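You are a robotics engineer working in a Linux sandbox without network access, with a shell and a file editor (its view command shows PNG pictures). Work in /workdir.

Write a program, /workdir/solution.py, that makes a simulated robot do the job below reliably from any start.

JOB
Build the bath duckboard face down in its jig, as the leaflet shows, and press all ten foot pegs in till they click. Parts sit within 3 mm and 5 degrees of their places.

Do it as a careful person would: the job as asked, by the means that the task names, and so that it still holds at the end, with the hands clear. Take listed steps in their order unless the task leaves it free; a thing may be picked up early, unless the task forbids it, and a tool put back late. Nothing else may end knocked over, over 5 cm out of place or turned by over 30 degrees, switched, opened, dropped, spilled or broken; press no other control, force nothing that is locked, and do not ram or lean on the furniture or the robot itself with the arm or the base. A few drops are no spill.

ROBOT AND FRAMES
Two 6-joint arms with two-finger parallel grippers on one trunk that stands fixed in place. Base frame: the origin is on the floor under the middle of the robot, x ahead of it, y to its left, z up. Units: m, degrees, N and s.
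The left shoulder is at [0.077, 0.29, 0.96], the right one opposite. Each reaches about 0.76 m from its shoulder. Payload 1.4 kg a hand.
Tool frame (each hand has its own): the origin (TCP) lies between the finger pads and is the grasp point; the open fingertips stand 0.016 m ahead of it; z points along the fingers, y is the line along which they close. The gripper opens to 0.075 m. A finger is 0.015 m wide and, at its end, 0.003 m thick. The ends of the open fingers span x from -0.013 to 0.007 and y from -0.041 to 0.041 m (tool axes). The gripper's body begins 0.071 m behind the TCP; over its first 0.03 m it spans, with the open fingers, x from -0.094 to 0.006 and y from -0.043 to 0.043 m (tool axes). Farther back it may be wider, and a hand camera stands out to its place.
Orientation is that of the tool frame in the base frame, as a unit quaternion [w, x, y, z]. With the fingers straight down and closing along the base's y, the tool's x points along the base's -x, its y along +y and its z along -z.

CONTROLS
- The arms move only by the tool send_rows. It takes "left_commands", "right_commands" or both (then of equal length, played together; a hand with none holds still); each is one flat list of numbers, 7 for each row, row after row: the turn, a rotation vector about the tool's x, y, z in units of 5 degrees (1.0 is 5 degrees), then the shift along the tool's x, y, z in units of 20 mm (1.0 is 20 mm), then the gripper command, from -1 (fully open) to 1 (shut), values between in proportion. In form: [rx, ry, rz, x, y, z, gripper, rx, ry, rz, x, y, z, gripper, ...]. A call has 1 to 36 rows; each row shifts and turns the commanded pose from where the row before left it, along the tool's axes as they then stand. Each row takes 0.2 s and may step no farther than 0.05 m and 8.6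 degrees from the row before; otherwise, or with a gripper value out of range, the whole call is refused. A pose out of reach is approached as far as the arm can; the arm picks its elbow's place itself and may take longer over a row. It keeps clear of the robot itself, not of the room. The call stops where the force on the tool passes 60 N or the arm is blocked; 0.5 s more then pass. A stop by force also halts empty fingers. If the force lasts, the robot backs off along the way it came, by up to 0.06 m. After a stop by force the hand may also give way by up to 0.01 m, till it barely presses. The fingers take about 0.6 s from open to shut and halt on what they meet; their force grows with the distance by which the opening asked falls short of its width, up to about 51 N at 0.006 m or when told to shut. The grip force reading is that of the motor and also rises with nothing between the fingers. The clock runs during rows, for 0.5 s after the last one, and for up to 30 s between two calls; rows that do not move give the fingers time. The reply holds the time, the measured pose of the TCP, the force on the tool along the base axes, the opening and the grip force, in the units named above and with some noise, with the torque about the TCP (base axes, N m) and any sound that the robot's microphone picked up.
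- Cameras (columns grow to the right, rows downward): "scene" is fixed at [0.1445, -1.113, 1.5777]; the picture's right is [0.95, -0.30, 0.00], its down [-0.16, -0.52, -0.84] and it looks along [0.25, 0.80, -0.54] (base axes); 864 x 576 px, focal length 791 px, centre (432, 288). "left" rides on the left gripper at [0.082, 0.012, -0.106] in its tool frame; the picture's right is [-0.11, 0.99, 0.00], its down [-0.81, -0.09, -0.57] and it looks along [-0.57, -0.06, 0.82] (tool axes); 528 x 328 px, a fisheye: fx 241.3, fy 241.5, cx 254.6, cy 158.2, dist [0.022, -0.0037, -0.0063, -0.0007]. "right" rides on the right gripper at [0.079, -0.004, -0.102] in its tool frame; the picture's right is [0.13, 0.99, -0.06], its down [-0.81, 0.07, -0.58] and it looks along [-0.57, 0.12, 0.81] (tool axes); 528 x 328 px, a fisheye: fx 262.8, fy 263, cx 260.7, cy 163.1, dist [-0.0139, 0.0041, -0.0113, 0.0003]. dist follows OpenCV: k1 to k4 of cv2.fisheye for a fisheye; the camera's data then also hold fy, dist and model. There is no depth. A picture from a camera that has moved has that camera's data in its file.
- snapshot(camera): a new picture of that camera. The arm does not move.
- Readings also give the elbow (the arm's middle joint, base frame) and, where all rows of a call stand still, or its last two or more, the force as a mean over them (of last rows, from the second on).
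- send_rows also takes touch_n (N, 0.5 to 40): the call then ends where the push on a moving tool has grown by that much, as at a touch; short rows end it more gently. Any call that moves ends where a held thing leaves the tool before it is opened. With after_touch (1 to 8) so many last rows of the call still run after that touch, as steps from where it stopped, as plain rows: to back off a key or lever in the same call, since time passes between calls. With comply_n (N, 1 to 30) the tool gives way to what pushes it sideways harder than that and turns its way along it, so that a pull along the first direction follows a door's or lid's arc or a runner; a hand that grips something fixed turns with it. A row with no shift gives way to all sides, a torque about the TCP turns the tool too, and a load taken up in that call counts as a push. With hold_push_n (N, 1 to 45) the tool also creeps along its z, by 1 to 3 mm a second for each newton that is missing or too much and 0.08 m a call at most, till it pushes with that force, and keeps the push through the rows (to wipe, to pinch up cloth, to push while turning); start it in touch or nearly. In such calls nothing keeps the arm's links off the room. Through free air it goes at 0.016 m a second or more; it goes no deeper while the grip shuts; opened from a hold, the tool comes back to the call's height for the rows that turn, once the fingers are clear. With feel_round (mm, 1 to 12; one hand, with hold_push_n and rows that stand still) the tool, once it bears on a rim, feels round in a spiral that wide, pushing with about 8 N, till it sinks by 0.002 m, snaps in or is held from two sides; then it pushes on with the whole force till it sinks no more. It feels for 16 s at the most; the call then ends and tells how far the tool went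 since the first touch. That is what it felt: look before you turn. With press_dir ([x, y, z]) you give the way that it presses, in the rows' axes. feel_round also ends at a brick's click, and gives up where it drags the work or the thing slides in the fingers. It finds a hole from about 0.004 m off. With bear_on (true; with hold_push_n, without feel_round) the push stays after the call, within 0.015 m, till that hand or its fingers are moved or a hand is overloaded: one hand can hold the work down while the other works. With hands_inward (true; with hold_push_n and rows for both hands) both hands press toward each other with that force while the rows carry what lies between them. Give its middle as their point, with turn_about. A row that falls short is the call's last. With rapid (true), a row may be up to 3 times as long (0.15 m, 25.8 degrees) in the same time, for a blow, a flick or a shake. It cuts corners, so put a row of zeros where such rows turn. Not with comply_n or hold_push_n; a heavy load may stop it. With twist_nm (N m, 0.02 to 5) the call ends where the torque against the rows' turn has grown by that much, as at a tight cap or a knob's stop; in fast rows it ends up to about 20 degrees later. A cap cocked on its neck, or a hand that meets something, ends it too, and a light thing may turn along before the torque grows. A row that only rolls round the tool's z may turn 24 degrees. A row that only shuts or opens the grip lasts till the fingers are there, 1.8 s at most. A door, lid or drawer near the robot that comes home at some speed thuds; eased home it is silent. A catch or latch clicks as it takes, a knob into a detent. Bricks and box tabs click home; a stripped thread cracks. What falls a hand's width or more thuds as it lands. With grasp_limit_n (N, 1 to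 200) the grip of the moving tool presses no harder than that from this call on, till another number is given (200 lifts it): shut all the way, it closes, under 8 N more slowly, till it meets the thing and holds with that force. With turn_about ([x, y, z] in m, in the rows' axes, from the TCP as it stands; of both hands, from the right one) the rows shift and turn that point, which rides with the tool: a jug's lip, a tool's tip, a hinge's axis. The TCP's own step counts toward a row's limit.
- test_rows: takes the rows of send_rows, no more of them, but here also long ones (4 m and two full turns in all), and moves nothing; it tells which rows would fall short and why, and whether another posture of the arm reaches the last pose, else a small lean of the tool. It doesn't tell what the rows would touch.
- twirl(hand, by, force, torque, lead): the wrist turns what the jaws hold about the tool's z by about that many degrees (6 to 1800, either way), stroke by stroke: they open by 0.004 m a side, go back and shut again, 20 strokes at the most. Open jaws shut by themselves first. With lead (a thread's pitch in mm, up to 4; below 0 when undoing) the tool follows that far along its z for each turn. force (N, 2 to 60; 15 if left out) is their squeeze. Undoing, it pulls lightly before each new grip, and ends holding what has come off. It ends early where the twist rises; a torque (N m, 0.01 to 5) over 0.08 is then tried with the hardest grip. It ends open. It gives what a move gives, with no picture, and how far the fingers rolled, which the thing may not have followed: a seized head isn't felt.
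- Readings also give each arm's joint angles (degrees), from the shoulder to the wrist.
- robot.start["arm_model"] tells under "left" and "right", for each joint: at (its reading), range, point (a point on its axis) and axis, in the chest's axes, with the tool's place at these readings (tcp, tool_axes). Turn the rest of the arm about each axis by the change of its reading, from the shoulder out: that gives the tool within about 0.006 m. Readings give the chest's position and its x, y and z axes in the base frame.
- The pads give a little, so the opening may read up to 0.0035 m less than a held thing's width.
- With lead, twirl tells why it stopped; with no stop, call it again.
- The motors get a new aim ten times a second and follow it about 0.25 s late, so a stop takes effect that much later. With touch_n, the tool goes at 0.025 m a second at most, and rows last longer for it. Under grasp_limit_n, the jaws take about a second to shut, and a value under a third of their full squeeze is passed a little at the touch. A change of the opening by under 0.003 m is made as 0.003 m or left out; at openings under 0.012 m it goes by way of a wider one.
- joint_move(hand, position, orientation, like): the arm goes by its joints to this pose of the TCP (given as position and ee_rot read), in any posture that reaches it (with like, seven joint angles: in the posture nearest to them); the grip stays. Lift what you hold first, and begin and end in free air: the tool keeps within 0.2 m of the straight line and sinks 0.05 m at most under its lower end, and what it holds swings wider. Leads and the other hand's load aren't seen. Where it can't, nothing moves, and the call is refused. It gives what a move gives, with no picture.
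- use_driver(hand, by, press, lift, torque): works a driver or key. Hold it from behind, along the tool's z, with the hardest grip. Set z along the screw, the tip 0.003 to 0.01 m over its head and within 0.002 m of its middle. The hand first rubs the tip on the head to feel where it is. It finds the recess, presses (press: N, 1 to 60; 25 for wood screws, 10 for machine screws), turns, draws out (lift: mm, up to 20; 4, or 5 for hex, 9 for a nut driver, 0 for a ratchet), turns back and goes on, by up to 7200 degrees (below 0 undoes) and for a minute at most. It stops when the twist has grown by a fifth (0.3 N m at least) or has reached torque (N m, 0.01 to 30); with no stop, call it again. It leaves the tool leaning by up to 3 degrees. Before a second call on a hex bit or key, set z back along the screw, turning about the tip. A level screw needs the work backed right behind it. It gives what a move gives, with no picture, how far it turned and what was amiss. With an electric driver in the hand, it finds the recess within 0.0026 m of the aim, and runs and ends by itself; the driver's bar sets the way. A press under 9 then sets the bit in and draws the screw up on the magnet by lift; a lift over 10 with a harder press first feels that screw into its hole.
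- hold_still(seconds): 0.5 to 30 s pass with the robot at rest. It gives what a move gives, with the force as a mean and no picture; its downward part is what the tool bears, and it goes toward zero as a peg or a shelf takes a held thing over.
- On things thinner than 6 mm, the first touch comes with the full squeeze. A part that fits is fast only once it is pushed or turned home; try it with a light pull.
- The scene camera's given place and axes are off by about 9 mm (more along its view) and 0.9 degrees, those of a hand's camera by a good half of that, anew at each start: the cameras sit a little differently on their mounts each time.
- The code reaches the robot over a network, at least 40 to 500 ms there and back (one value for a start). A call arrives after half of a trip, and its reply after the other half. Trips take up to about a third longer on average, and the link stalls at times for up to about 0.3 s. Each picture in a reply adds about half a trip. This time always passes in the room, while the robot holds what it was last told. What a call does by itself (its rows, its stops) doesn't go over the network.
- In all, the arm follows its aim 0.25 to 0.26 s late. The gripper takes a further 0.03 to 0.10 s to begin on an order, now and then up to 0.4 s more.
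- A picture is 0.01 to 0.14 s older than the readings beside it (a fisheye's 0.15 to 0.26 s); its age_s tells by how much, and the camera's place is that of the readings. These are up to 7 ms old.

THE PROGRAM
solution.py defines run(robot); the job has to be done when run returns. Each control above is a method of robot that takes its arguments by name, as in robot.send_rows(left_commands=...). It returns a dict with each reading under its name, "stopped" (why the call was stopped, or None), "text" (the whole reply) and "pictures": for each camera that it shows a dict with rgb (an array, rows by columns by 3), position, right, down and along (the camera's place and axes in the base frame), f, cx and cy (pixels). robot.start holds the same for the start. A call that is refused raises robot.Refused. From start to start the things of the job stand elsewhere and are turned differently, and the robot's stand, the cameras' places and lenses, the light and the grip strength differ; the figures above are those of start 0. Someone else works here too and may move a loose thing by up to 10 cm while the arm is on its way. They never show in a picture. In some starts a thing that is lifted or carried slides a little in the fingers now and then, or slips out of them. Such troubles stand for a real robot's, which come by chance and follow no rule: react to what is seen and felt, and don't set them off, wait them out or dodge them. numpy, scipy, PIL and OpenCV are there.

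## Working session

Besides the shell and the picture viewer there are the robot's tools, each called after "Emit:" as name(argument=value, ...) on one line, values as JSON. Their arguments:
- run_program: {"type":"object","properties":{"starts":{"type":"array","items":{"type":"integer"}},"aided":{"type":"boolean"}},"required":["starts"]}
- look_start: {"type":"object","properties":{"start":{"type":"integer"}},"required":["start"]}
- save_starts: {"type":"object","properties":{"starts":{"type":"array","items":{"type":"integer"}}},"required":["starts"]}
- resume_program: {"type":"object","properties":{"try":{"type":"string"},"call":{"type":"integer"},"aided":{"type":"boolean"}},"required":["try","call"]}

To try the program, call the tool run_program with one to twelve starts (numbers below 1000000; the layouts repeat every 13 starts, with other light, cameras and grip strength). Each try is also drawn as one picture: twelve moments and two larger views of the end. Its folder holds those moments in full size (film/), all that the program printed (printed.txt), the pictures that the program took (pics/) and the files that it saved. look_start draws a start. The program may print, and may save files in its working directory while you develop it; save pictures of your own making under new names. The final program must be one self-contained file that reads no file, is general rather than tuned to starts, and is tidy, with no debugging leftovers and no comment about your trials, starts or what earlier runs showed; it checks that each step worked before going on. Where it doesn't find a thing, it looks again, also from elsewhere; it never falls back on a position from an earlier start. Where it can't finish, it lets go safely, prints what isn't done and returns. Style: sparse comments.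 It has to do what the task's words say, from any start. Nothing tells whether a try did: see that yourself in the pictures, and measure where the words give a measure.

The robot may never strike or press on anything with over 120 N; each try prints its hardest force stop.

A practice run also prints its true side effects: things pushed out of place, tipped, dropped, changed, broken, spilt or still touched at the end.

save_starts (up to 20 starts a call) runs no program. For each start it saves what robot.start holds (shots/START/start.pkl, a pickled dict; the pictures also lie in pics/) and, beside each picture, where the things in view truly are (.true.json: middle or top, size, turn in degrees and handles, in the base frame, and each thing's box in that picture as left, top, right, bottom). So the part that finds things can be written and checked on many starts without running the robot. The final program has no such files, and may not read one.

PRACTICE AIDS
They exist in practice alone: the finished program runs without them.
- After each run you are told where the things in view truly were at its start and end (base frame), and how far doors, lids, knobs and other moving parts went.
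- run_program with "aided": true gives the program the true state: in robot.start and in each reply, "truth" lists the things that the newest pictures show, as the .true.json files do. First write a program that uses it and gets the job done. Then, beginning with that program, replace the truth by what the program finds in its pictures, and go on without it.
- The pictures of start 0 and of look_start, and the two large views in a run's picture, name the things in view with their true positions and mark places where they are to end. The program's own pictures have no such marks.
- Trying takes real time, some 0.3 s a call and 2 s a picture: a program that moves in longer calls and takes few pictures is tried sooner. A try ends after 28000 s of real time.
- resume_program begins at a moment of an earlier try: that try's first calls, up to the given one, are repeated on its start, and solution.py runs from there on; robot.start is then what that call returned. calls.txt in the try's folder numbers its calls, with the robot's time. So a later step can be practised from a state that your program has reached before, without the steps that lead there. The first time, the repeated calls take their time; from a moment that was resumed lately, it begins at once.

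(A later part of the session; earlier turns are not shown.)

```bash
cd /workdir && cat src/job.py src/main.py src/debug.py
```

```text
Carry = collections.namedtuple("Carry", "cost grasp rest arm bar")
SLIPPED = [4, 10, 2, 6, 1, 4]
LEAD = np.array([0.03, 0.03, 0.03, 0.005, 0.005, 0.005])


def cost_of(plan):
    return plan[0]


class Builder(Bench):
    """Lays the slats and battens."""

    def bar_shape(self, kind):
        return drilled_shape(self.scale, *((SLAT, SLAT_HOLES) if kind == "slat" else (BATTEN, BATTEN_HOLES)))

    def seats(self, kind):
        s = self.scale
        if kind == "slat":
            return [self.jig.T @ shift(s * np.array([0, k * PITCH, SLAT[2]])) for k in range(-2, 3)]
        top = SLAT[2] + BATTEN[2] - NOTCH
        return [self.jig.T @ pose(about(2, np.pi / 2), s * np.array([k * SPAN, 0, top])) for k in (-1, 1)]

    def seated(self, kind):
        """The bar that lies in each seat, or None."""
        def sits(bar, seat):
            T = inv(seat) @ bar.T
            return norm(T[:2, 3]) < 0.003 and T[2, 3] + 0.1 * abs(T[2, 0]) < 0.0026 and abs(T[1, 0]) < 0.03
        return [next((bar for bar in self.all_of(kind) if sits(bar, seat)), None) for seat in self.seats(kind)]

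    def loose(self, kind):
        return [bar for bar in self.all_of(kind) if bar not in self.seated(kind)]

    def note_bars(self, view):
        for kind, span in (("batten", 4 * PITCH), ("slat", 2 * SPAN)):
            shape = self.bar_shape(kind)
            for height in (0.013,) if view.dist is None else (0.013, 0.035):
                for found in find_bars(view, shape, span * self.scale, self.level + height):
                    bar = Thing(kind, shape, found.T)
                    if view.dist is None and self.in_jig(bar):
                        bar.T[:3, 3] = view.on_level(bar.place, self.seats(kind)[0][2, 3] + 0.006)
                    known = any(norm((other.place - bar.place)[:2]) < 0.05 and abs((inv(other.T) @ bar.T)[1, 3]) < 0.016
                                and abs(other.T[:3, 0] @ bar.T[:3, 0]) > 0.98 for other in self.all_of("slat", "batten"))
                    if found.support > 0.75 and not known and bar.place[0] < 0.72:
                        note("found", kind, bar.place * 1000, yaw_of(bar.T) / DEG, found.support)
                        self.things.append(bar)

    def note_block(self, view):
        found = find_block(view.without(self.jig.lumps()), self.level, self.scale)
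        note("block", found.support, found.count, found.T[:3, 3] * 1000, yaw_of(found.T) / DEG)
        if found.support > 0.7 and found.count > 32:
            T = pose(about(2, wrap(yaw_of(found.T), np.pi)), view.on_level(found.T[:3, 3], self.level + BLOCK[2] * self.scale))
            self.block = Thing("block", drilled_shape(self.scale, BLOCK, []), T)
            self.things.append(self.block)

    def survey(self, kind):
        """Finds the loose bars anew, till one of this kind is among them."""
        self.forget(self.loose("slat") + self.loose("batten"))
        for number, view in enumerate(self.views()):
            if not self.block:
                self.note_block(view)
            self.note_bars(view)
            if len(self.all_of(kind)) >= len(self.seats(kind)) or (number and self.loose(kind)):
                return
        raise Failure(f"no {kind} was found")

    def plan_carry(self, arm, bar, start, seat, rolls):
        """The best way from a pose to a seat: its cost, the tool in the bar's frame and the bar in the seat's."""
        _, half, height = bar.shape.boxes[0, 3:] * [1, 1, 2]
        flip, tilt, along, end, roll = choices([0, np.pi], np.arange(-25, 46, 5) * DEG, np.arange(-0.08, 0.081, 0.01),
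                                               [0, np.pi], np.array(rolls) * DEG)
        grasps = tips_at(tool_axes(flip, tilt), np.outer(along, [1, 0, 0]), -0.011, 0)
        rests = pose(about(0, roll) @ about(2, end), np.c_[0 * roll, -0.7 * height * np.sin(roll),
                                                           half * np.abs(np.sin(roll)) + height * (np.cos(roll) - 1)])
        takes, puts = start @ grasps, seat @ rests @ grasps
        costs = strain(arm, takes) + strain(arm, puts) + (along / 0.04) ** 2 + (tilt / (30 * DEG)) ** 2 + np.abs(roll) / (4 * DEG)
        best, cost = cheapest(costs, lambda some: crowding(self.gap(takes[some], 2 * half + 0.006, [bar], self.level - MAT - 0.002))
                              + crowding(self.gap(puts[some], 2 * half + 0.003, [bar], self.level - MAT - 0.002)))
        return (np.inf, None, None) if best is None else (cost, grasps[best], rests[best])

    def best_carry(self, bar, start, seat, rolls=range(-24, 25, 4)):
        return min((Carry(*self.plan_carry(arm, bar, start, seat, rolls), arm, bar) for arm in self.arms), key=cost_of)

    def lay_bys(self, bar):
        """Free places on the table between the arms."""
        poses = [pose(about(2, yaw * DEG), [x, y, self.level - MAT + 2 * bar.shape.boxes[0, 5]])
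                 for x, y, yaw in itertools.product((0.33, 0.28), (0.0, 0.1, -0.1), (90, 70, 110))]
        balls = np.c_[np.linspace(-0.12, 0.12, 13), np.zeros((13, 2)), np.full(13, 0.035)]
        return [T for T in poses if clearance(T, balls, [thing for thing in self.things if thing is not bar], 0) > 0][:3]

    def approach(self, arm, bar, grasp):
        """Stops above a bar and makes sure of its place."""
        width = 2 * bar.shape.boxes[0, 4]
        arm.opening = max(np.arange(0.018, 0.005, -0.002) + width,
                          key=lambda opening: min(self.gap(bar.T @ grasp, opening, [bar], 0), (opening - width) / 2))
        self.travel(arm, shift(0.033 * UP) @ bar.T @ grasp)
        for _ in range(3):
            if not self.refit(self.look(arm), bar, [3, 1.5, 2, 5, 5, 4]):
                raise Failure("it is not where it was")
            if norm((bar.T @ grasp - arm.T)[:2, 3]) < 0.004 and norm(six(inv(arm.T) @ bar.T @ grasp)[:3]) < 3 * DEG:
                return
            arm.settle(shift(0.025 * UP) @ bar.T @ grasp)

    def take_bar(self, arm, bar, grasp):
        width = 2 * bar.shape.boxes[0, 4]
        arm.glide(shift(0.016 * UP) @ bar.T @ grasp, bar.T @ grasp)
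        note("at grasp", six(inv(bar.T @ grasp) @ arm.T) * U6, "open", arm.opening * 1000)
        arm.grip(0)
        note("closed", arm.width * 1000, width * 1000)
        if not -0.005 < arm.width - width < 0.003:
            raise Failure("the fingers did not close on it")
        arm.held, arm.hold = bar, inv(arm.T) @ bar.T
        arm.rise(0.035)

    def set_down(self, arm, T):
        self.travel(arm, shift(0.035 * UP) @ T @ inv(arm.hold))
        arm.glide(shift(-0.002 * UP) @ T @ inv(arm.hold))
        arm.held.T = T
        self.let_go(arm, 0.012)

    def seat_bar(self, arm, bar, index, rest):
        def goal(height):
            return shift(height * UP) @ self.seats(bar.kind)[index] @ rest

        def miss():
            self.belief.loosen_jig(0.0003)
            self.see_held(arm, [0.3, 1, 0.3, 1, 0.5, 1], SLIPPED)
            note("miss", six(inv(goal(0)) @ bar.T) * U6)
            return six(inv(goal(0)) @ bar.T)

        self.travel(arm, goal(0.03) @ inv(arm.hold))
        self.see_held(arm, [1.5, 3, 1.5, 2, 2, 2], SLIPPED)
        for _ in range(3):
            for _ in range(3):
                arm.settle(goal(0.011) @ inv(arm.hold))
                error = miss()
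                if norm((bar.T - goal(0))[:2, 3]) + 0.1 * abs(error[2]) < 0.002:
                    break
            lead = np.zeros(6)
            for number in range(5):
                arm.glide(goal(-0.005) @ nudge(lead) @ inv(arm.hold), pace=0.002, push=1.0 * (number > 0))
                error = miss()
                if (bar.T - goal(0))[2, 3] + 0.1 * abs(error[1]) < 0.002:
                    break
                lead = np.clip(0.6 * lead - 1.3 * error * [0, 0, 1, 1, 1, 0], -LEAD, LEAD)
            else:
                continue
            break
        self.let_go(arm)
        view, left = self.look(arm), bar.T
        bar.T = self.seats(bar.kind)[index] @ pose(about(2, yaw_of(rest)), np.zeros(3))
        if not self.refit(view, bar, [1.5, 1, 1, 2, 2, 2]):
            bar.T = left
            raise Failure("it does not lie in its seat")
        note("LEFT", six(inv(self.seats(bar.kind)[index]) @ bar.T @ pose(about(2, yaw_of(rest)), np.zeros(3))) * U6)

    def recover(self, arm):
        """Puts down what the hand still holds, and draws the hand back."""
        with contextlib.suppress(Failure):
            if arm.held and arm.width > 0.003:
                low = np.concatenate(Thing("load", arm.held.shape, arm.T @ arm.hold).lumps())[:, 2].min()
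                arm.goal = arm.q
                arm.glide(shift(min(self.level - low, 0) * UP) @ arm.T, fade=False)
        with contextlib.suppress(Failure):
            self.let_go(arm, 0.012)

    def next_carry(self, kind):
        """The carry to do next, and its seat's number or else the pose of a lay-by."""
        seats, bars = self.seats(kind), self.loose(kind)
        empty = [k for k, bar in enumerate(self.seated(kind)) if not bar]
        index = max(empty, key=lambda k: seats[k][0, 3])
        astray = [bar for bar in bars if self.in_jig(bar)]
        if astray:
            bars = [max(astray, key=lambda bar: bar.place[2])]
            index = min(empty, key=lambda k: norm(seats[k][:3, 3] - bars[0].place))
        options = [(self.best_carry(bar, bar.T, seats[index]), 0, index) for bar in bars]
        if min(carry.cost for carry, _, _ in options) > 4:
            options += [(self.best_carry(bar, bar.T, T, [0]), 3 + self.best_carry(bar, T, seats[index]).cost, T)
                        for bar in bars for T in self.lay_bys(bar)]
        carry, onward, goal = min(options, key=lambda option: option[0].cost + option[1])
        note("plan", kind, index, carry.arm.side, carry.cost, onward, *([] if carry.grasp is None else ["tilt", -np.arcsin(carry.grasp[2, 0]) / DEG, "along", carry.grasp[0, 3], "roll", np.arccos(carry.rest[2, 2]) / DEG]))
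        if not np.isfinite(carry.cost + onward):
            raise Failure(f"no {kind} is within reach")
        return carry, goal

    def move_bar(self, carry, goal):
        _, grasp, rest, arm, bar = carry
        try:
            self.approach(arm, bar, grasp)
            if bar in self.seated(bar.kind):
                return
            self.take_bar(arm, bar, grasp)
            if isinstance(goal, int):
                self.seat_bar(arm, bar, goal, rest)
            else:
                self.set_down(arm, goal @ rest)
        except Failure as trouble:
            note("FAILED", trouble, arm.width * 1000)
            self.recover(arm)
            raise

    def all_seated(self, kind):
        """Looks over the whole jig to make sure that every seat is still filled."""
        view = self.look_at(min(self.arms, key=lambda arm: norm(arm.T[:3, 3] - self.jig.place)), self.jig.place, 0.22)
        self.forget([bar for bar in self.seated(kind) if not self.refit(view, bar, [0.3, 0.2, 0.5, 1.5, 1.5, 0.3], 0.5)])
        return all(self.seated(kind))

    def lay_all(self, kind):
        for _ in range(10 + 3 * len(self.seats(kind))):
            if not all(self.seated(kind)) and not self.loose(kind):
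                self.survey(kind)
            try:
                if not all(self.seated(kind)):
                    self.move_bar(*self.next_carry(kind))
                elif self.all_seated(kind):
                    checkpoint(self, kind)
                    return
            except Failure:
                self.forget(self.loose(kind))
        raise Failure(f"not every {kind} is seated")


def run(robot):
    job = Pegger(robot)
    try:
        job.seek_jig()
        for arm in job.arms:
            job.calibrate(arm)
        job.lay_all("slat")
        job.lay_all("batten")
        job.press_all()
    except (Failure, robot.Refused) as trouble:
        print("Stopped:", trouble)
    for arm in job.arms:
        with contextlib.suppress(Failure, robot.Refused):
            if arm.held:
                job.recover(arm)
            job.park(arm)
    missing = {kind: job.seated(kind).count(None) if job.jig else "all" for kind in ("slat", "batten")}
    missing["peg"] = 2 * len(BATTEN_HOLES) - len(job.clicked)
    undone = [f"{count} {kind}(s)" for kind, count in missing.items() if count]
    print("Not in place: " + ", ".join(undone) if undone else "The duckboard is built, and all ten pegs have clicked.")


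import pickle, time, traceback, os
U6 = np.array([1 / DEG] * 3 + [1e3] * 3)
KEPT, CALLS, PENDING = [], [0, 0], []
def fmt(x):
    if isinstance(x, (float, np.floating)): return f'{x:.2f}'
    if isinstance(x, (np.ndarray, list, tuple)) and np.asarray(x).dtype.kind in 'fib': return '[' + ' '.join(f'{v:.1f}' if abs(v) >= 1 else f'{v:.2f}' for v in np.ravel(x)) + ']'
    return str(x)
NOTES = open('notes.txt', 'w') if 'runs' in os.getcwd() or not os.path.exists('dev.py') else None
def note(*a):
    print(f'c{CALLS[0]} t{CALLS[1]:.0f} p{len(KEPT) + len(PENDING) - 1}', *map(fmt, a), file=NOTES, flush=True)
def flush():
    for bench, view in PENDING:
        v = copy.copy(view); v.rgb = np.uint8(v.rgb + .5); v.usable = np.packbits(v.usable > .5)
        KEPT.append((v, [(t.kind, t.T.copy()) for t in bench.things if t.kind != 'furniture'], bench.scale, bench.level, {a.side: (a.T, a.width) for a in bench.arms}))
    PENDING.clear()
def keep(bench, view):
    flush(); PENDING.append((bench, view))
class Spy:
    def __init__(s, robot): s.r = robot; s.start = robot.start; s.Refused = robot.Refused
    def __getattr__(s, name):
        def call(**kw):
            flush(); CALLS[0] += 1
            reply = getattr(s.r, name)(**kw)
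            CALLS[1] = reply.get('clock', CALLS[1])
            for line in reply.get('text', '').split('\n'):
                if name != 'snapshot' and not line.startswith(('clock', 'left_', 'right_', 'chest', 'left joints', 'right joints', 'stops so')): note('SAID', line)
            return reply
        return call
def checkpoint(bench, name):
    robot = bench.robot; bench.robot = None; sweep = bench.sweep; bench.sweep = None
    for a in bench.arms: a.robot = None
    pickle.dump(flat(bench), open(f'{name}.pkl', 'wb')); note('CHECKPOINT', name)
    bench.robot = robot; bench.sweep = sweep
    for a in bench.arms: a.robot = robot
def flat(x, seen=None):
    seen = {} if seen is None else seen
    if id(x) in seen: return seen[id(x)]
    if type(x).__name__ in globals() and hasattr(x, '__dict__'):
        d = seen[id(x)] = {'__class__': type(x).__name__}; d.update({k: flat(v, seen) for k, v in vars(x).items()}); return d
    if type(x) is dict: return {k: flat(v, seen) for k, v in x.items()}
    if isinstance(x, (list, tuple)): return [flat(v, seen) for v in x]
    return x
def unflat(x, seen=None):
    seen = {} if seen is None else seen
    if id(x) in seen: return seen[id(x)]
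    if isinstance(x, dict) and '__class__' in x:
        o = seen[id(x)] = object.__new__(globals()[x['__class__']]); vars(o).update({k: unflat(v, seen) for k, v in x.items() if k != '__class__'}); return o
    if type(x) is dict: return {k: unflat(v, seen) for k, v in x.items()}
    if isinstance(x, list): return [unflat(v, seen) for v in x]
    return x
def restore(robot, path):
    bench = unflat(pickle.load(open(path, 'rb'))); bench.robot = robot
    for a in bench.arms: a.robot = robot
    return bench
def run(robot, inner=globals().get('run')):
    t0 = time.time(); c0 = time.process_time()
    try: inner(Spy(robot))
    except Exception: note(traceback.format_exc()); print(traceback.format_exc()[-500:])
    finally:
        flush(); pickle.dump(flat(KEPT), open('kept.pkl', 'wb')); note('real', time.time() - t0, 'cpu', time.process_time() - c0)
```

```bash
cd /workdir && cat src/pegs.py
```

```text
Hop = collections.namedtuple("Hop", "peg arm grasp opening goal")
ANGLES, HOLDS = 72, 74
TILTS = np.arange(-35, 61, 5) * DEG
LEANS = np.arange(-24, 25, 8) * DEG
Pinch = collections.namedtuple("Pinch", "along low opening lengthwise drawback")
PINCHES = [Pinch(0.0, 0.0, 0.032, False, 0.0),  # round the head
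           Pinch(0.011, 0.001, 0.046, True, 2.0),  # from head to tip
           Pinch(0.015, 0.003, 0.020, False, 1.5),  # round the shank
           Pinch(0.0, 0.012, 0.026, True, 2.0)]  # by the head's faces, above the shank
GRIP_DEPTH = 0.002  # how far the fingertips reach past the middle of a head that is to be pressed


def level_frame(T):
    """A level frame at a peg's head that turns with a lying peg."""
    return pose(about(2, 0 if stance(T) else np.arctan2(-T[1, 2], -T[0, 2])), apply(T, HEAD))


def peg_grasps(T, scale, cramped):
    """Sets of tool poses round a peg, each with its opening, its costs and the holds that result.

    A hold is the peg's angle in the fingers in steps of 5 degrees; in the last two they close along it.
    """
    frame, tip, way = level_frame(T), -T[:3, 2], stance(T)
    cramped = cramped and not way
    for along, low, opening, lengthwise, drawback in PINCHES[:1 if way else 4 if cramped else 2]:
        yaw, tilt, lean, aside = choices(np.arange(0, 360, 10 if way else 15 if cramped else 90) * DEG, TILTS,
                                         [0] if way else LEANS, [0, -0.004, 0.004] if cramped else [0])
        R = frame[:3, :3] @ tool_axes(yaw, tilt, lean)
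        local = tip @ R
        skew = np.abs(np.arcsin(np.minimum(np.abs(local[:, 1]), 1)) / DEG - 90 * lengthwise)
        angle = np.arctan2(local[:, 0], local[:, 2]) / DEG
        ahead = (np.abs(angle) < 63) & (not lengthwise)
        keep = (skew < 40) & (~ahead | ((skew < 10) & (along == 0)))
        back = np.where(ahead & (way == 0), GRIP_DEPTH - (local @ (fingertips(0) - PADS).T).max(1), along)
        middle = frame[:3, 3] + np.outer(back, tip) + np.outer(aside, frame[:3, 1])
        poses = tips_at(R, middle, frame[2, 3] + (-GRIP_DEPTH if way else low - scale * HEAD_R), opening)
        costs = (drawback + (lean / (12 * DEG)) ** 2 + (skew / 20) ** 2 + 50 * np.abs(aside) + 0.3 * (tilt / (30 * DEG) - 0.6) ** 2
                 + (np.maximum(tilt / DEG - (50 if way else 40), 0) / 6) ** 2)
        holds = np.where(lengthwise, ANGLES + (local[:, 1] > 0), np.round(angle / 5).astype(int) % ANGLES)
        yield poses[keep], opening, costs[keep], holds[keep]


class Pegger(Builder):
    """Brings the pegs to their holes and presses them home."""

    def __init__(self, robot):
        super().__init__(robot)
        self.home, self.clicked, self.presses = {}, set(), collections.Counter()
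        self.sweep, self.setbacks = None, 0

    @property
    def tip(self):
        return -PEG_L * self.scale * UP

    def sockets(self):
        return [(bar, hole * self.scale) for bar in self.all_of("batten") if self.in_jig(bar) for hole in BATTEN_HOLES]

    def mouth(self, index):
        bar, hole = self.sockets()[index]
        return apply(bar.T, hole)

    def open_sockets(self):
        return [k for k in range(len(self.sockets())) if k not in self.home]

    def socket_of(self, peg):
        """The number of the hole in which a peg stands, or None."""
        return next((k for k in self.open_sockets() if stance(peg.T) > 0 and norm((peg.place - self.mouth(k))[:2]) < 0.006), None)

    def loose_pegs(self):
        return [peg for peg in self.all_of("peg") if peg not in self.home.values()]

    def note_pegs(self, view, focus=None):
        """Adds the pegs that a view shows; those near its focus count as seen well."""
        if view.dist is not None:
            self.refit(view, self.block, [0.2, 0.2, 1.5, 3, 3, 0.5])
        shape = PegShape(self.scale)
        for found in find_pegs(view, shape, self.level, self.block, self.all_of("jig", "block", "slat", "batten"),
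                               map(self.mouth, self.open_sockets())):
            if not any(same_peg(view, peg.T, found.T) for peg in self.all_of("peg")):
                peg = Thing("peg", shape, found.T)
                peg.doubt = 1.5 * inv(found.information)
                peg.sure = stance(peg.T) > 0 or (focus is not None and norm((peg.place - focus)[:2]) < 0.04)
                note("found peg", "ULD"[1 - stance(peg.T)], apply(peg.T, HEAD) * 1000, -peg.T[:3, 2], found.support, found.count)
                self.things.append(peg)

    def inspect(self, point, distance=0.17):
        """Looks closely at a spot and notes anew what lies there."""
        self.forget([peg for peg in self.loose_pegs() if norm((peg.place - point)[:2]) < 0.03])
        self.note_pegs(self.look_at(self.nearest(point), point, distance), point)

    def peg_views(self):
        for x, y in ((0.04, 0), (0, -0.08), (0.11, 0), (0, 0.08), (-0.08, 0)):
            point = apply(self.block.T, [x, y, 0])
            with contextlib.suppress(Failure):
                yield self.look_at(self.nearest(point), point, 0.25)

    def survey_pegs(self):
        """Looks round the block for all pegs at first, and later farther afield whenever none is known."""
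        if self.sweep is None:
            self.sweep = itertools.chain(self.peg_views(), self.views(), self.peg_views(), self.views())
            for view in self.peg_views():
                self.note_pegs(view)
                if len(self.all_of("peg")) >= len(self.sockets()):
                    break
        while not self.loose_pegs() or not all(peg.sure for peg in self.loose_pegs()):
            if self.loose_pegs():
                self.inspect(apply(next(peg for peg in self.loose_pegs() if not peg.sure).T, 2 * HEAD))
            elif view := next(self.sweep, None):
                self.note_pegs(view)
            else:
                return

    def peg_lay_bys(self):
        """Poses for a lying peg on the free table between the arms."""
        spots = np.c_[(*choices([0.29, 0.26, 0.33], [-0.08, 0.08, 0.0], [self.level - MAT + HEAD_R * self.scale]),)]
        fixed = [thing for thing in self.things if thing.kind != "peg"]
        room = np.minimum(clearance(shift(spots), np.zeros((1, 4)), fixed, 0), 0.069)
        return [lying(spot, yaw * DEG, self.scale) for spot in spots[np.argsort(-room, kind="stable")[:2]] for yaw in range(0, 360, 15)]

    def posture(self, arm, poses):
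        q = arm.motors(poses)
        return strain(arm, poses) + 0.1 * q[..., 4] ** 2 + 0.05 * q[..., 5] ** 2

    def grip_costs(self, arm, T, real):
        """For each hold, the cost of the best hand round a peg at this pose, and that hand's pose and opening."""
        table, best = np.full(HOLDS, np.inf), {}
        floor = min(apply(T, HEAD)[2] - HEAD_R, self.level) - 0.004
        skip = [] if real else self.loose_pegs()
        for poses, opening, costs, holds in peg_grasps(T, self.scale, real):
            costs = costs + self.posture(arm, poses) + real * self.setbacks * np.random.random(HOLDS)[holds]
            able = np.flatnonzero(np.isfinite(costs))
            costs[able] += crowding(self.gap(poses[able], opening, skip, floor) + 0.0015, 0.0055) * 2
            for k in able:
                if costs[k] < table[holds[k]]:
                    table[holds[k]], best[holds[k]] = costs[k], (inv(level_frame(T)) @ poses[k], opening)
        return table, best

    def next_hop(self):
        """Shares the pegs out among the holes; returns the first carry of the cheapest route, by way of lay-bys or not."""
        pegs, lay_bys, empty = self.loose_pegs(), self.peg_lay_bys(), self.open_sockets()
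        stations = [peg.T for peg in pegs] + lay_bys + [shift(self.mouth(k) + HEAD_H * self.scale * UP) for k in empty]
        first, last = len(pegs), len(pegs) + len(lay_bys)
        grips = [[self.grip_costs(arm, T, k < first) for k, T in enumerate(stations)] for arm in self.arms]
        takes = np.array([[table for table, _ in row] for row in grips])

        def hop(source, costs, goal):
            side, hold = np.unravel_index(costs.argmin(), costs.shape)
            return Hop(pegs[source], self.arms[side], *grips[side][source][1][hold], goal)

        for source, peg in enumerate(pegs):
            if self.socket_of(peg) is not None and np.isfinite(takes[:, source].min()):
                return hop(source, takes[:, source], self.socket_of(peg))
        puts = takes.copy()
        puts[:, first:last, :ANGLES] = np.min([np.roll(takes[:, first:last, :ANGLES], k, 2) + 0.2 * k * k for k in range(-4, 5)], 0)
        puts[:, :first] = takes[:, last:] = np.inf
        carries = takes[:, :, None] + puts[:, None] + 4
        hops = carries.min((0, 3))
        routes = csgraph.shortest_path(hops)
        totals = np.minimum(routes[:first, last:], 1000)
        source, socket = min(zip(*linear_sum_assignment(totals)), key=lambda pair: totals[pair])
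        note("routes", [totals[pair] for pair in zip(*linear_sum_assignment(totals))])
        if totals[source, socket] == 1000:
            self.forget(pegs)
            raise Failure("no peg is within reach")
        target = (hops[source] + routes[:, last + socket]).argmin()
        return hop(source, carries[:, source, target], (lay_bys + empty)[target - first])

    def see_peg(self, view, peg):
        """Makes sure of a peg's place, unless something stands in the way."""
        others = [thing for thing in self.all_of("jig", "block", "slat", "batten", "peg") if thing is not peg]
        if stance(peg.T) or len(trace(view, peg.shape, peg.T, others)[0]) > 0.7 * len(trace(view, peg.shape, peg.T)[0]) > 18:
            if not self.refit(view, peg, peg.doubt + covariance([2, 2, 0, 1.5, 1.5, 1.5]), 0.55):
                raise Failure("the peg is not where it was")

    def take_peg(self, arm, peg, grasp, opening):
        def over(height):
            return shift(height * UP) @ level_frame(peg.T) @ grasp

        arm.opening = opening
        self.travel(arm, over(0.03))
        self.see_peg(self.look(arm), peg)
        arm.settle(over(0.014 if stance(peg.T) > 0 else 0.02))
        arm.slide(over(0 if stance(peg.T) > 0 else -0.004))
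        note("at grasp", six(inv(over(0)) @ arm.T) * U6, "dz", (arm.T - over(0))[2, 3] * 1000)
        arm.grip(0)
        note("closed", arm.width * 1000)
        if arm.width < 0.002:
            raise Failure("the fingers did not close on the peg")
        local = inv(arm.T) @ peg.T
        lengthwise = arm.width > 0.022 or 0.0058 < arm.width < 0.011
        axis = unit(local[:3, 2] * ([0, 1, 0] if lengthwise else [1, 0, 1]) + [1e-6, 0, 0])
        across = unit(np.cross([0, 1, 0], axis))
        R = np.c_[across, np.cross(axis, across), axis]
        pivot = self.tip / 2 if arm.width > 0.022 else HEAD
        arm.held, arm.hold = peg, pose(R, apply(local, pivot) * [1, 0, 1] - R @ pivot)
        note("hold", apply(arm.hold, HEAD) * 1000, np.arctan2(-arm.hold[0, 2], -arm.hold[2, 2]) / DEG)

    def put_axes(self, arm, T, pivot, leans, floor):
        """The best tool axes that bring the held peg to a pose, leant about a point of it if need be."""
        roll, lean = choices(np.arange(0, 360, 5) * DEG, np.array(leans) * DEG)
        poses = T @ shift(pivot) @ pose(about(2, roll) @ about(1, lean), np.zeros(3)) @ shift(-pivot) @ inv(arm.hold)
        costs = self.posture(arm, poses) + (lean / (6 * DEG)) ** 2 + (poses[:, 2, 1] / 0.25) ** 2
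        best, cost = cheapest(costs, lambda some: crowding(self.gap(poses[some], arm.width + 0.008, [arm.held], floor), 0.004))
        if best is None:
            raise Failure("the peg cannot be put there as it is held")
        note("put", cost, "tilt", -np.arcsin(poses[best, 2, 0]) / DEG, "lean", lean[best] / DEG, "q", arm.motors(poses[best]) / DEG)
        return poses[best]

    def lay_peg(self, arm, T):
        peg, floor = arm.held, self.level - MAT
        tool = self.put_axes(arm, T, HEAD, range(-90, 91, 5), floor - 0.008)
        lowest = min(apply(tool @ arm.hold, self.tip)[2], apply(tool, hand_balls(arm.width)[:, :3])[:, 2].min(), floor)
        tool = shift((floor - lowest) * UP) @ tool
        self.travel(arm, shift(0.02 * UP) @ tool)
        arm.slide(shift(-0.002 * UP) @ tool)
        peg.T, arm.held = arm.T @ arm.hold, None
        note("laid", (arm.T - tool)[:3, 3] * 1000, apply(peg.T, HEAD) * 1000, -peg.T[:3, 2])
        arm.grip(arm.width + 0.004)
        arm.grip(arm.width + 0.006)
        arm.lift(0.03)
        self.inspect(apply(peg.T, 2 * HEAD))

    def insert(self, arm, index):
        """Sets the held peg's shank into a hole, trying where the hole most likely is after each miss."""
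        peg, bar = arm.held, self.sockets()[index][0]

        def plan():
            home = shift(self.mouth(index) + (HEAD_H + 0.002) * UP)
            R = self.put_axes(arm, home, self.tip, range(-6, 7, 2), self.level)[:3, :3]
            return R, about(2, arm.motors(pose(R, self.mouth(index)))[0])

        def over(offset, height):
            return pose(R, self.mouth(index) + axes @ [*offset, height] - R @ apply(arm.hold, self.tip))

        def miss():
            return (apply(arm.T @ arm.hold, self.tip) - self.mouth(index)) @ axes

        R, axes = plan()
        self.travel(arm, over((0, 0), 0.03))
        self.belief.loosen_jig(0.0003)
        self.refit(self.see_held(arm, [1, 6, 0.1, 2, 0.5, 2]), bar, [0.2, 0.1, 0.2, 0.5, 0.5, 0.3])
        note("hold", apply(arm.hold, HEAD) * 1000, np.arctan2(-arm.hold[0, 2], -arm.hold[2, 2]) / DEG)
        R, axes = plan()
        spots = np.mgrid[-18:19, -8:9].transpose(1, 2, 0) * 0.0005
        chance, drift = 1 / (1 + ((spots / [0.003, 0.0013]) ** 2).sum(2)) ** 2, np.array([0.001, 0.0])
        for attempt in range(14):
            aim = spots.reshape(-1, 2)[ndimage.gaussian_filter(chance, 2).argmax()]
            arm.settle(over(aim - drift, 0.007))
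            if attempt % 4 == 0:
                self.refit(self.see_held(arm, [0.5, 1.5, 0.1, 0.5, 0.3, 0.5]), bar, [0.1, 0.1, 0.1, 0.5, 0.5, 0.3])
                note("hold", apply(arm.hold, HEAD) * 1000, np.arctan2(-arm.hold[0, 2], -arm.hold[2, 2]) / DEG)
            above = miss()
            arm.slide(over(aim - drift, -0.008))
            landed = miss()
            note("try", aim * 1000, drift * 1000, "above", above * 1000, "landed", landed * 1000)
            if landed[2] < -0.0015:
                arm.bear(over(landed[:2], -0.006), [3, 5, 7, 7, 7], 1.2)
                note("deeper", miss() * 1000)
                if miss()[2] < -0.006:
                    return
            # A tip that misses skids outward, so the hole is nowhere along its track.
            track = np.linspace([min(landed[0], aim[0]), landed[1]], landed[:2], 6)
            chance *= 1 - 0.9 * np.exp(-(norm(spots[:, :, None] - track, axis=3).min(2) / 0.0015) ** 4)
            drift[1] += 0.6 * np.clip(landed[1] - aim[1], -0.003, 0.003)
            arm.lift(0.007)
        raise Failure("the peg did not go into its hole")

    def press(self, arm, index):
        """Presses the held peg, which stands in its hole, ever harder till it clicks, and once more."""
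        peg, start, heard = arm.held, arm.T, 0
        top = self.mouth(index) + HEAD_H * self.scale * UP
        stroke = (start @ arm.hold)[2, 3] - top[2]

        def sunk():
            return shift(np.clip((arm.T - start)[2, 3] - 0.001, -stroke, 0) * UP) @ start

        self.presses[index] += 1
        for force in range(12, 45, 4):
            heard += "snap" in arm.bear(sunk(), [force - 2] + [force] * 4) or heard > 0
            note("push", force, ((arm.T @ arm.hold)[:3, 3] - top) * 1000, arm.reply[arm.side + "_force"], heard)
            if heard:
                self.clicked.add(index)
            if heard or self.presses[index] > 3:
                self.home[index] = peg
            if heard > 1:
                break
        arm.bear(sunk(), force * np.array([0.55, 0.3, 0.1, 0.03]), 0)
        note("eased", ((arm.T @ arm.hold)[:3, 3] - top) * 1000)
        peg.T, arm.held = shift(top), None
        arm.grip(0.03)
        arm.lift(0.025)
        if not heard:
            raise Failure("the peg did not click")

    def move_peg(self, peg, arm, grasp, opening, goal):
        note("HOP", "ULD"[1 - stance(peg.T)], peg.place * 1000, arm.side, "tilt", -np.arcsin(grasp[2, 0]) / DEG, "lean", np.arcsin(grasp[2, 1]) / DEG, "open", opening * 1000, goal if isinstance(goal, int) else "lay-by")
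        standing = self.socket_of(peg) is not None
        try:
            self.take_peg(arm, peg, grasp, opening)
            if not standing:
                arm.lift(0.036)
                if not isinstance(goal, int):
                    return self.lay_peg(arm, goal)
                self.insert(arm, goal)
                standing = True
            self.press(arm, goal)
            self.setbacks = 0
            checkpoint(self, f"peg{len(self.home)}")
        except Failure as trouble:
            note("FAILED", trouble, arm.width * 1000)
            self.setbacks += 1
            self.recover_peg(arm, peg, standing)

    def recover_peg(self, arm, peg, standing):
        """Lays down a peg that is still held, or else looks where it has got to."""
        if arm.held and arm.width > 0.002 and not standing:
            with contextlib.suppress(Failure):
                arm.lift(0.03)
                return self.lay_peg(arm, max(self.peg_lay_bys(), key=lambda T: T[0, 2] - norm(T[:3, 3] - BASES[arm.side])))
        if arm.held:
            peg.T = arm.T @ arm.hold
        self.let_go(arm, 0.012)
        self.inspect(np.r_[apply(peg.T, 2 * HEAD)[:2], self.level + 0.015])

    def press_all(self):
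        for _ in range(60):
            if not self.open_sockets():
                return
            with contextlib.suppress(Failure):
                self.survey_pegs()
                if not self.loose_pegs():
                    return
                self.move_peg(*self.next_hop())
```

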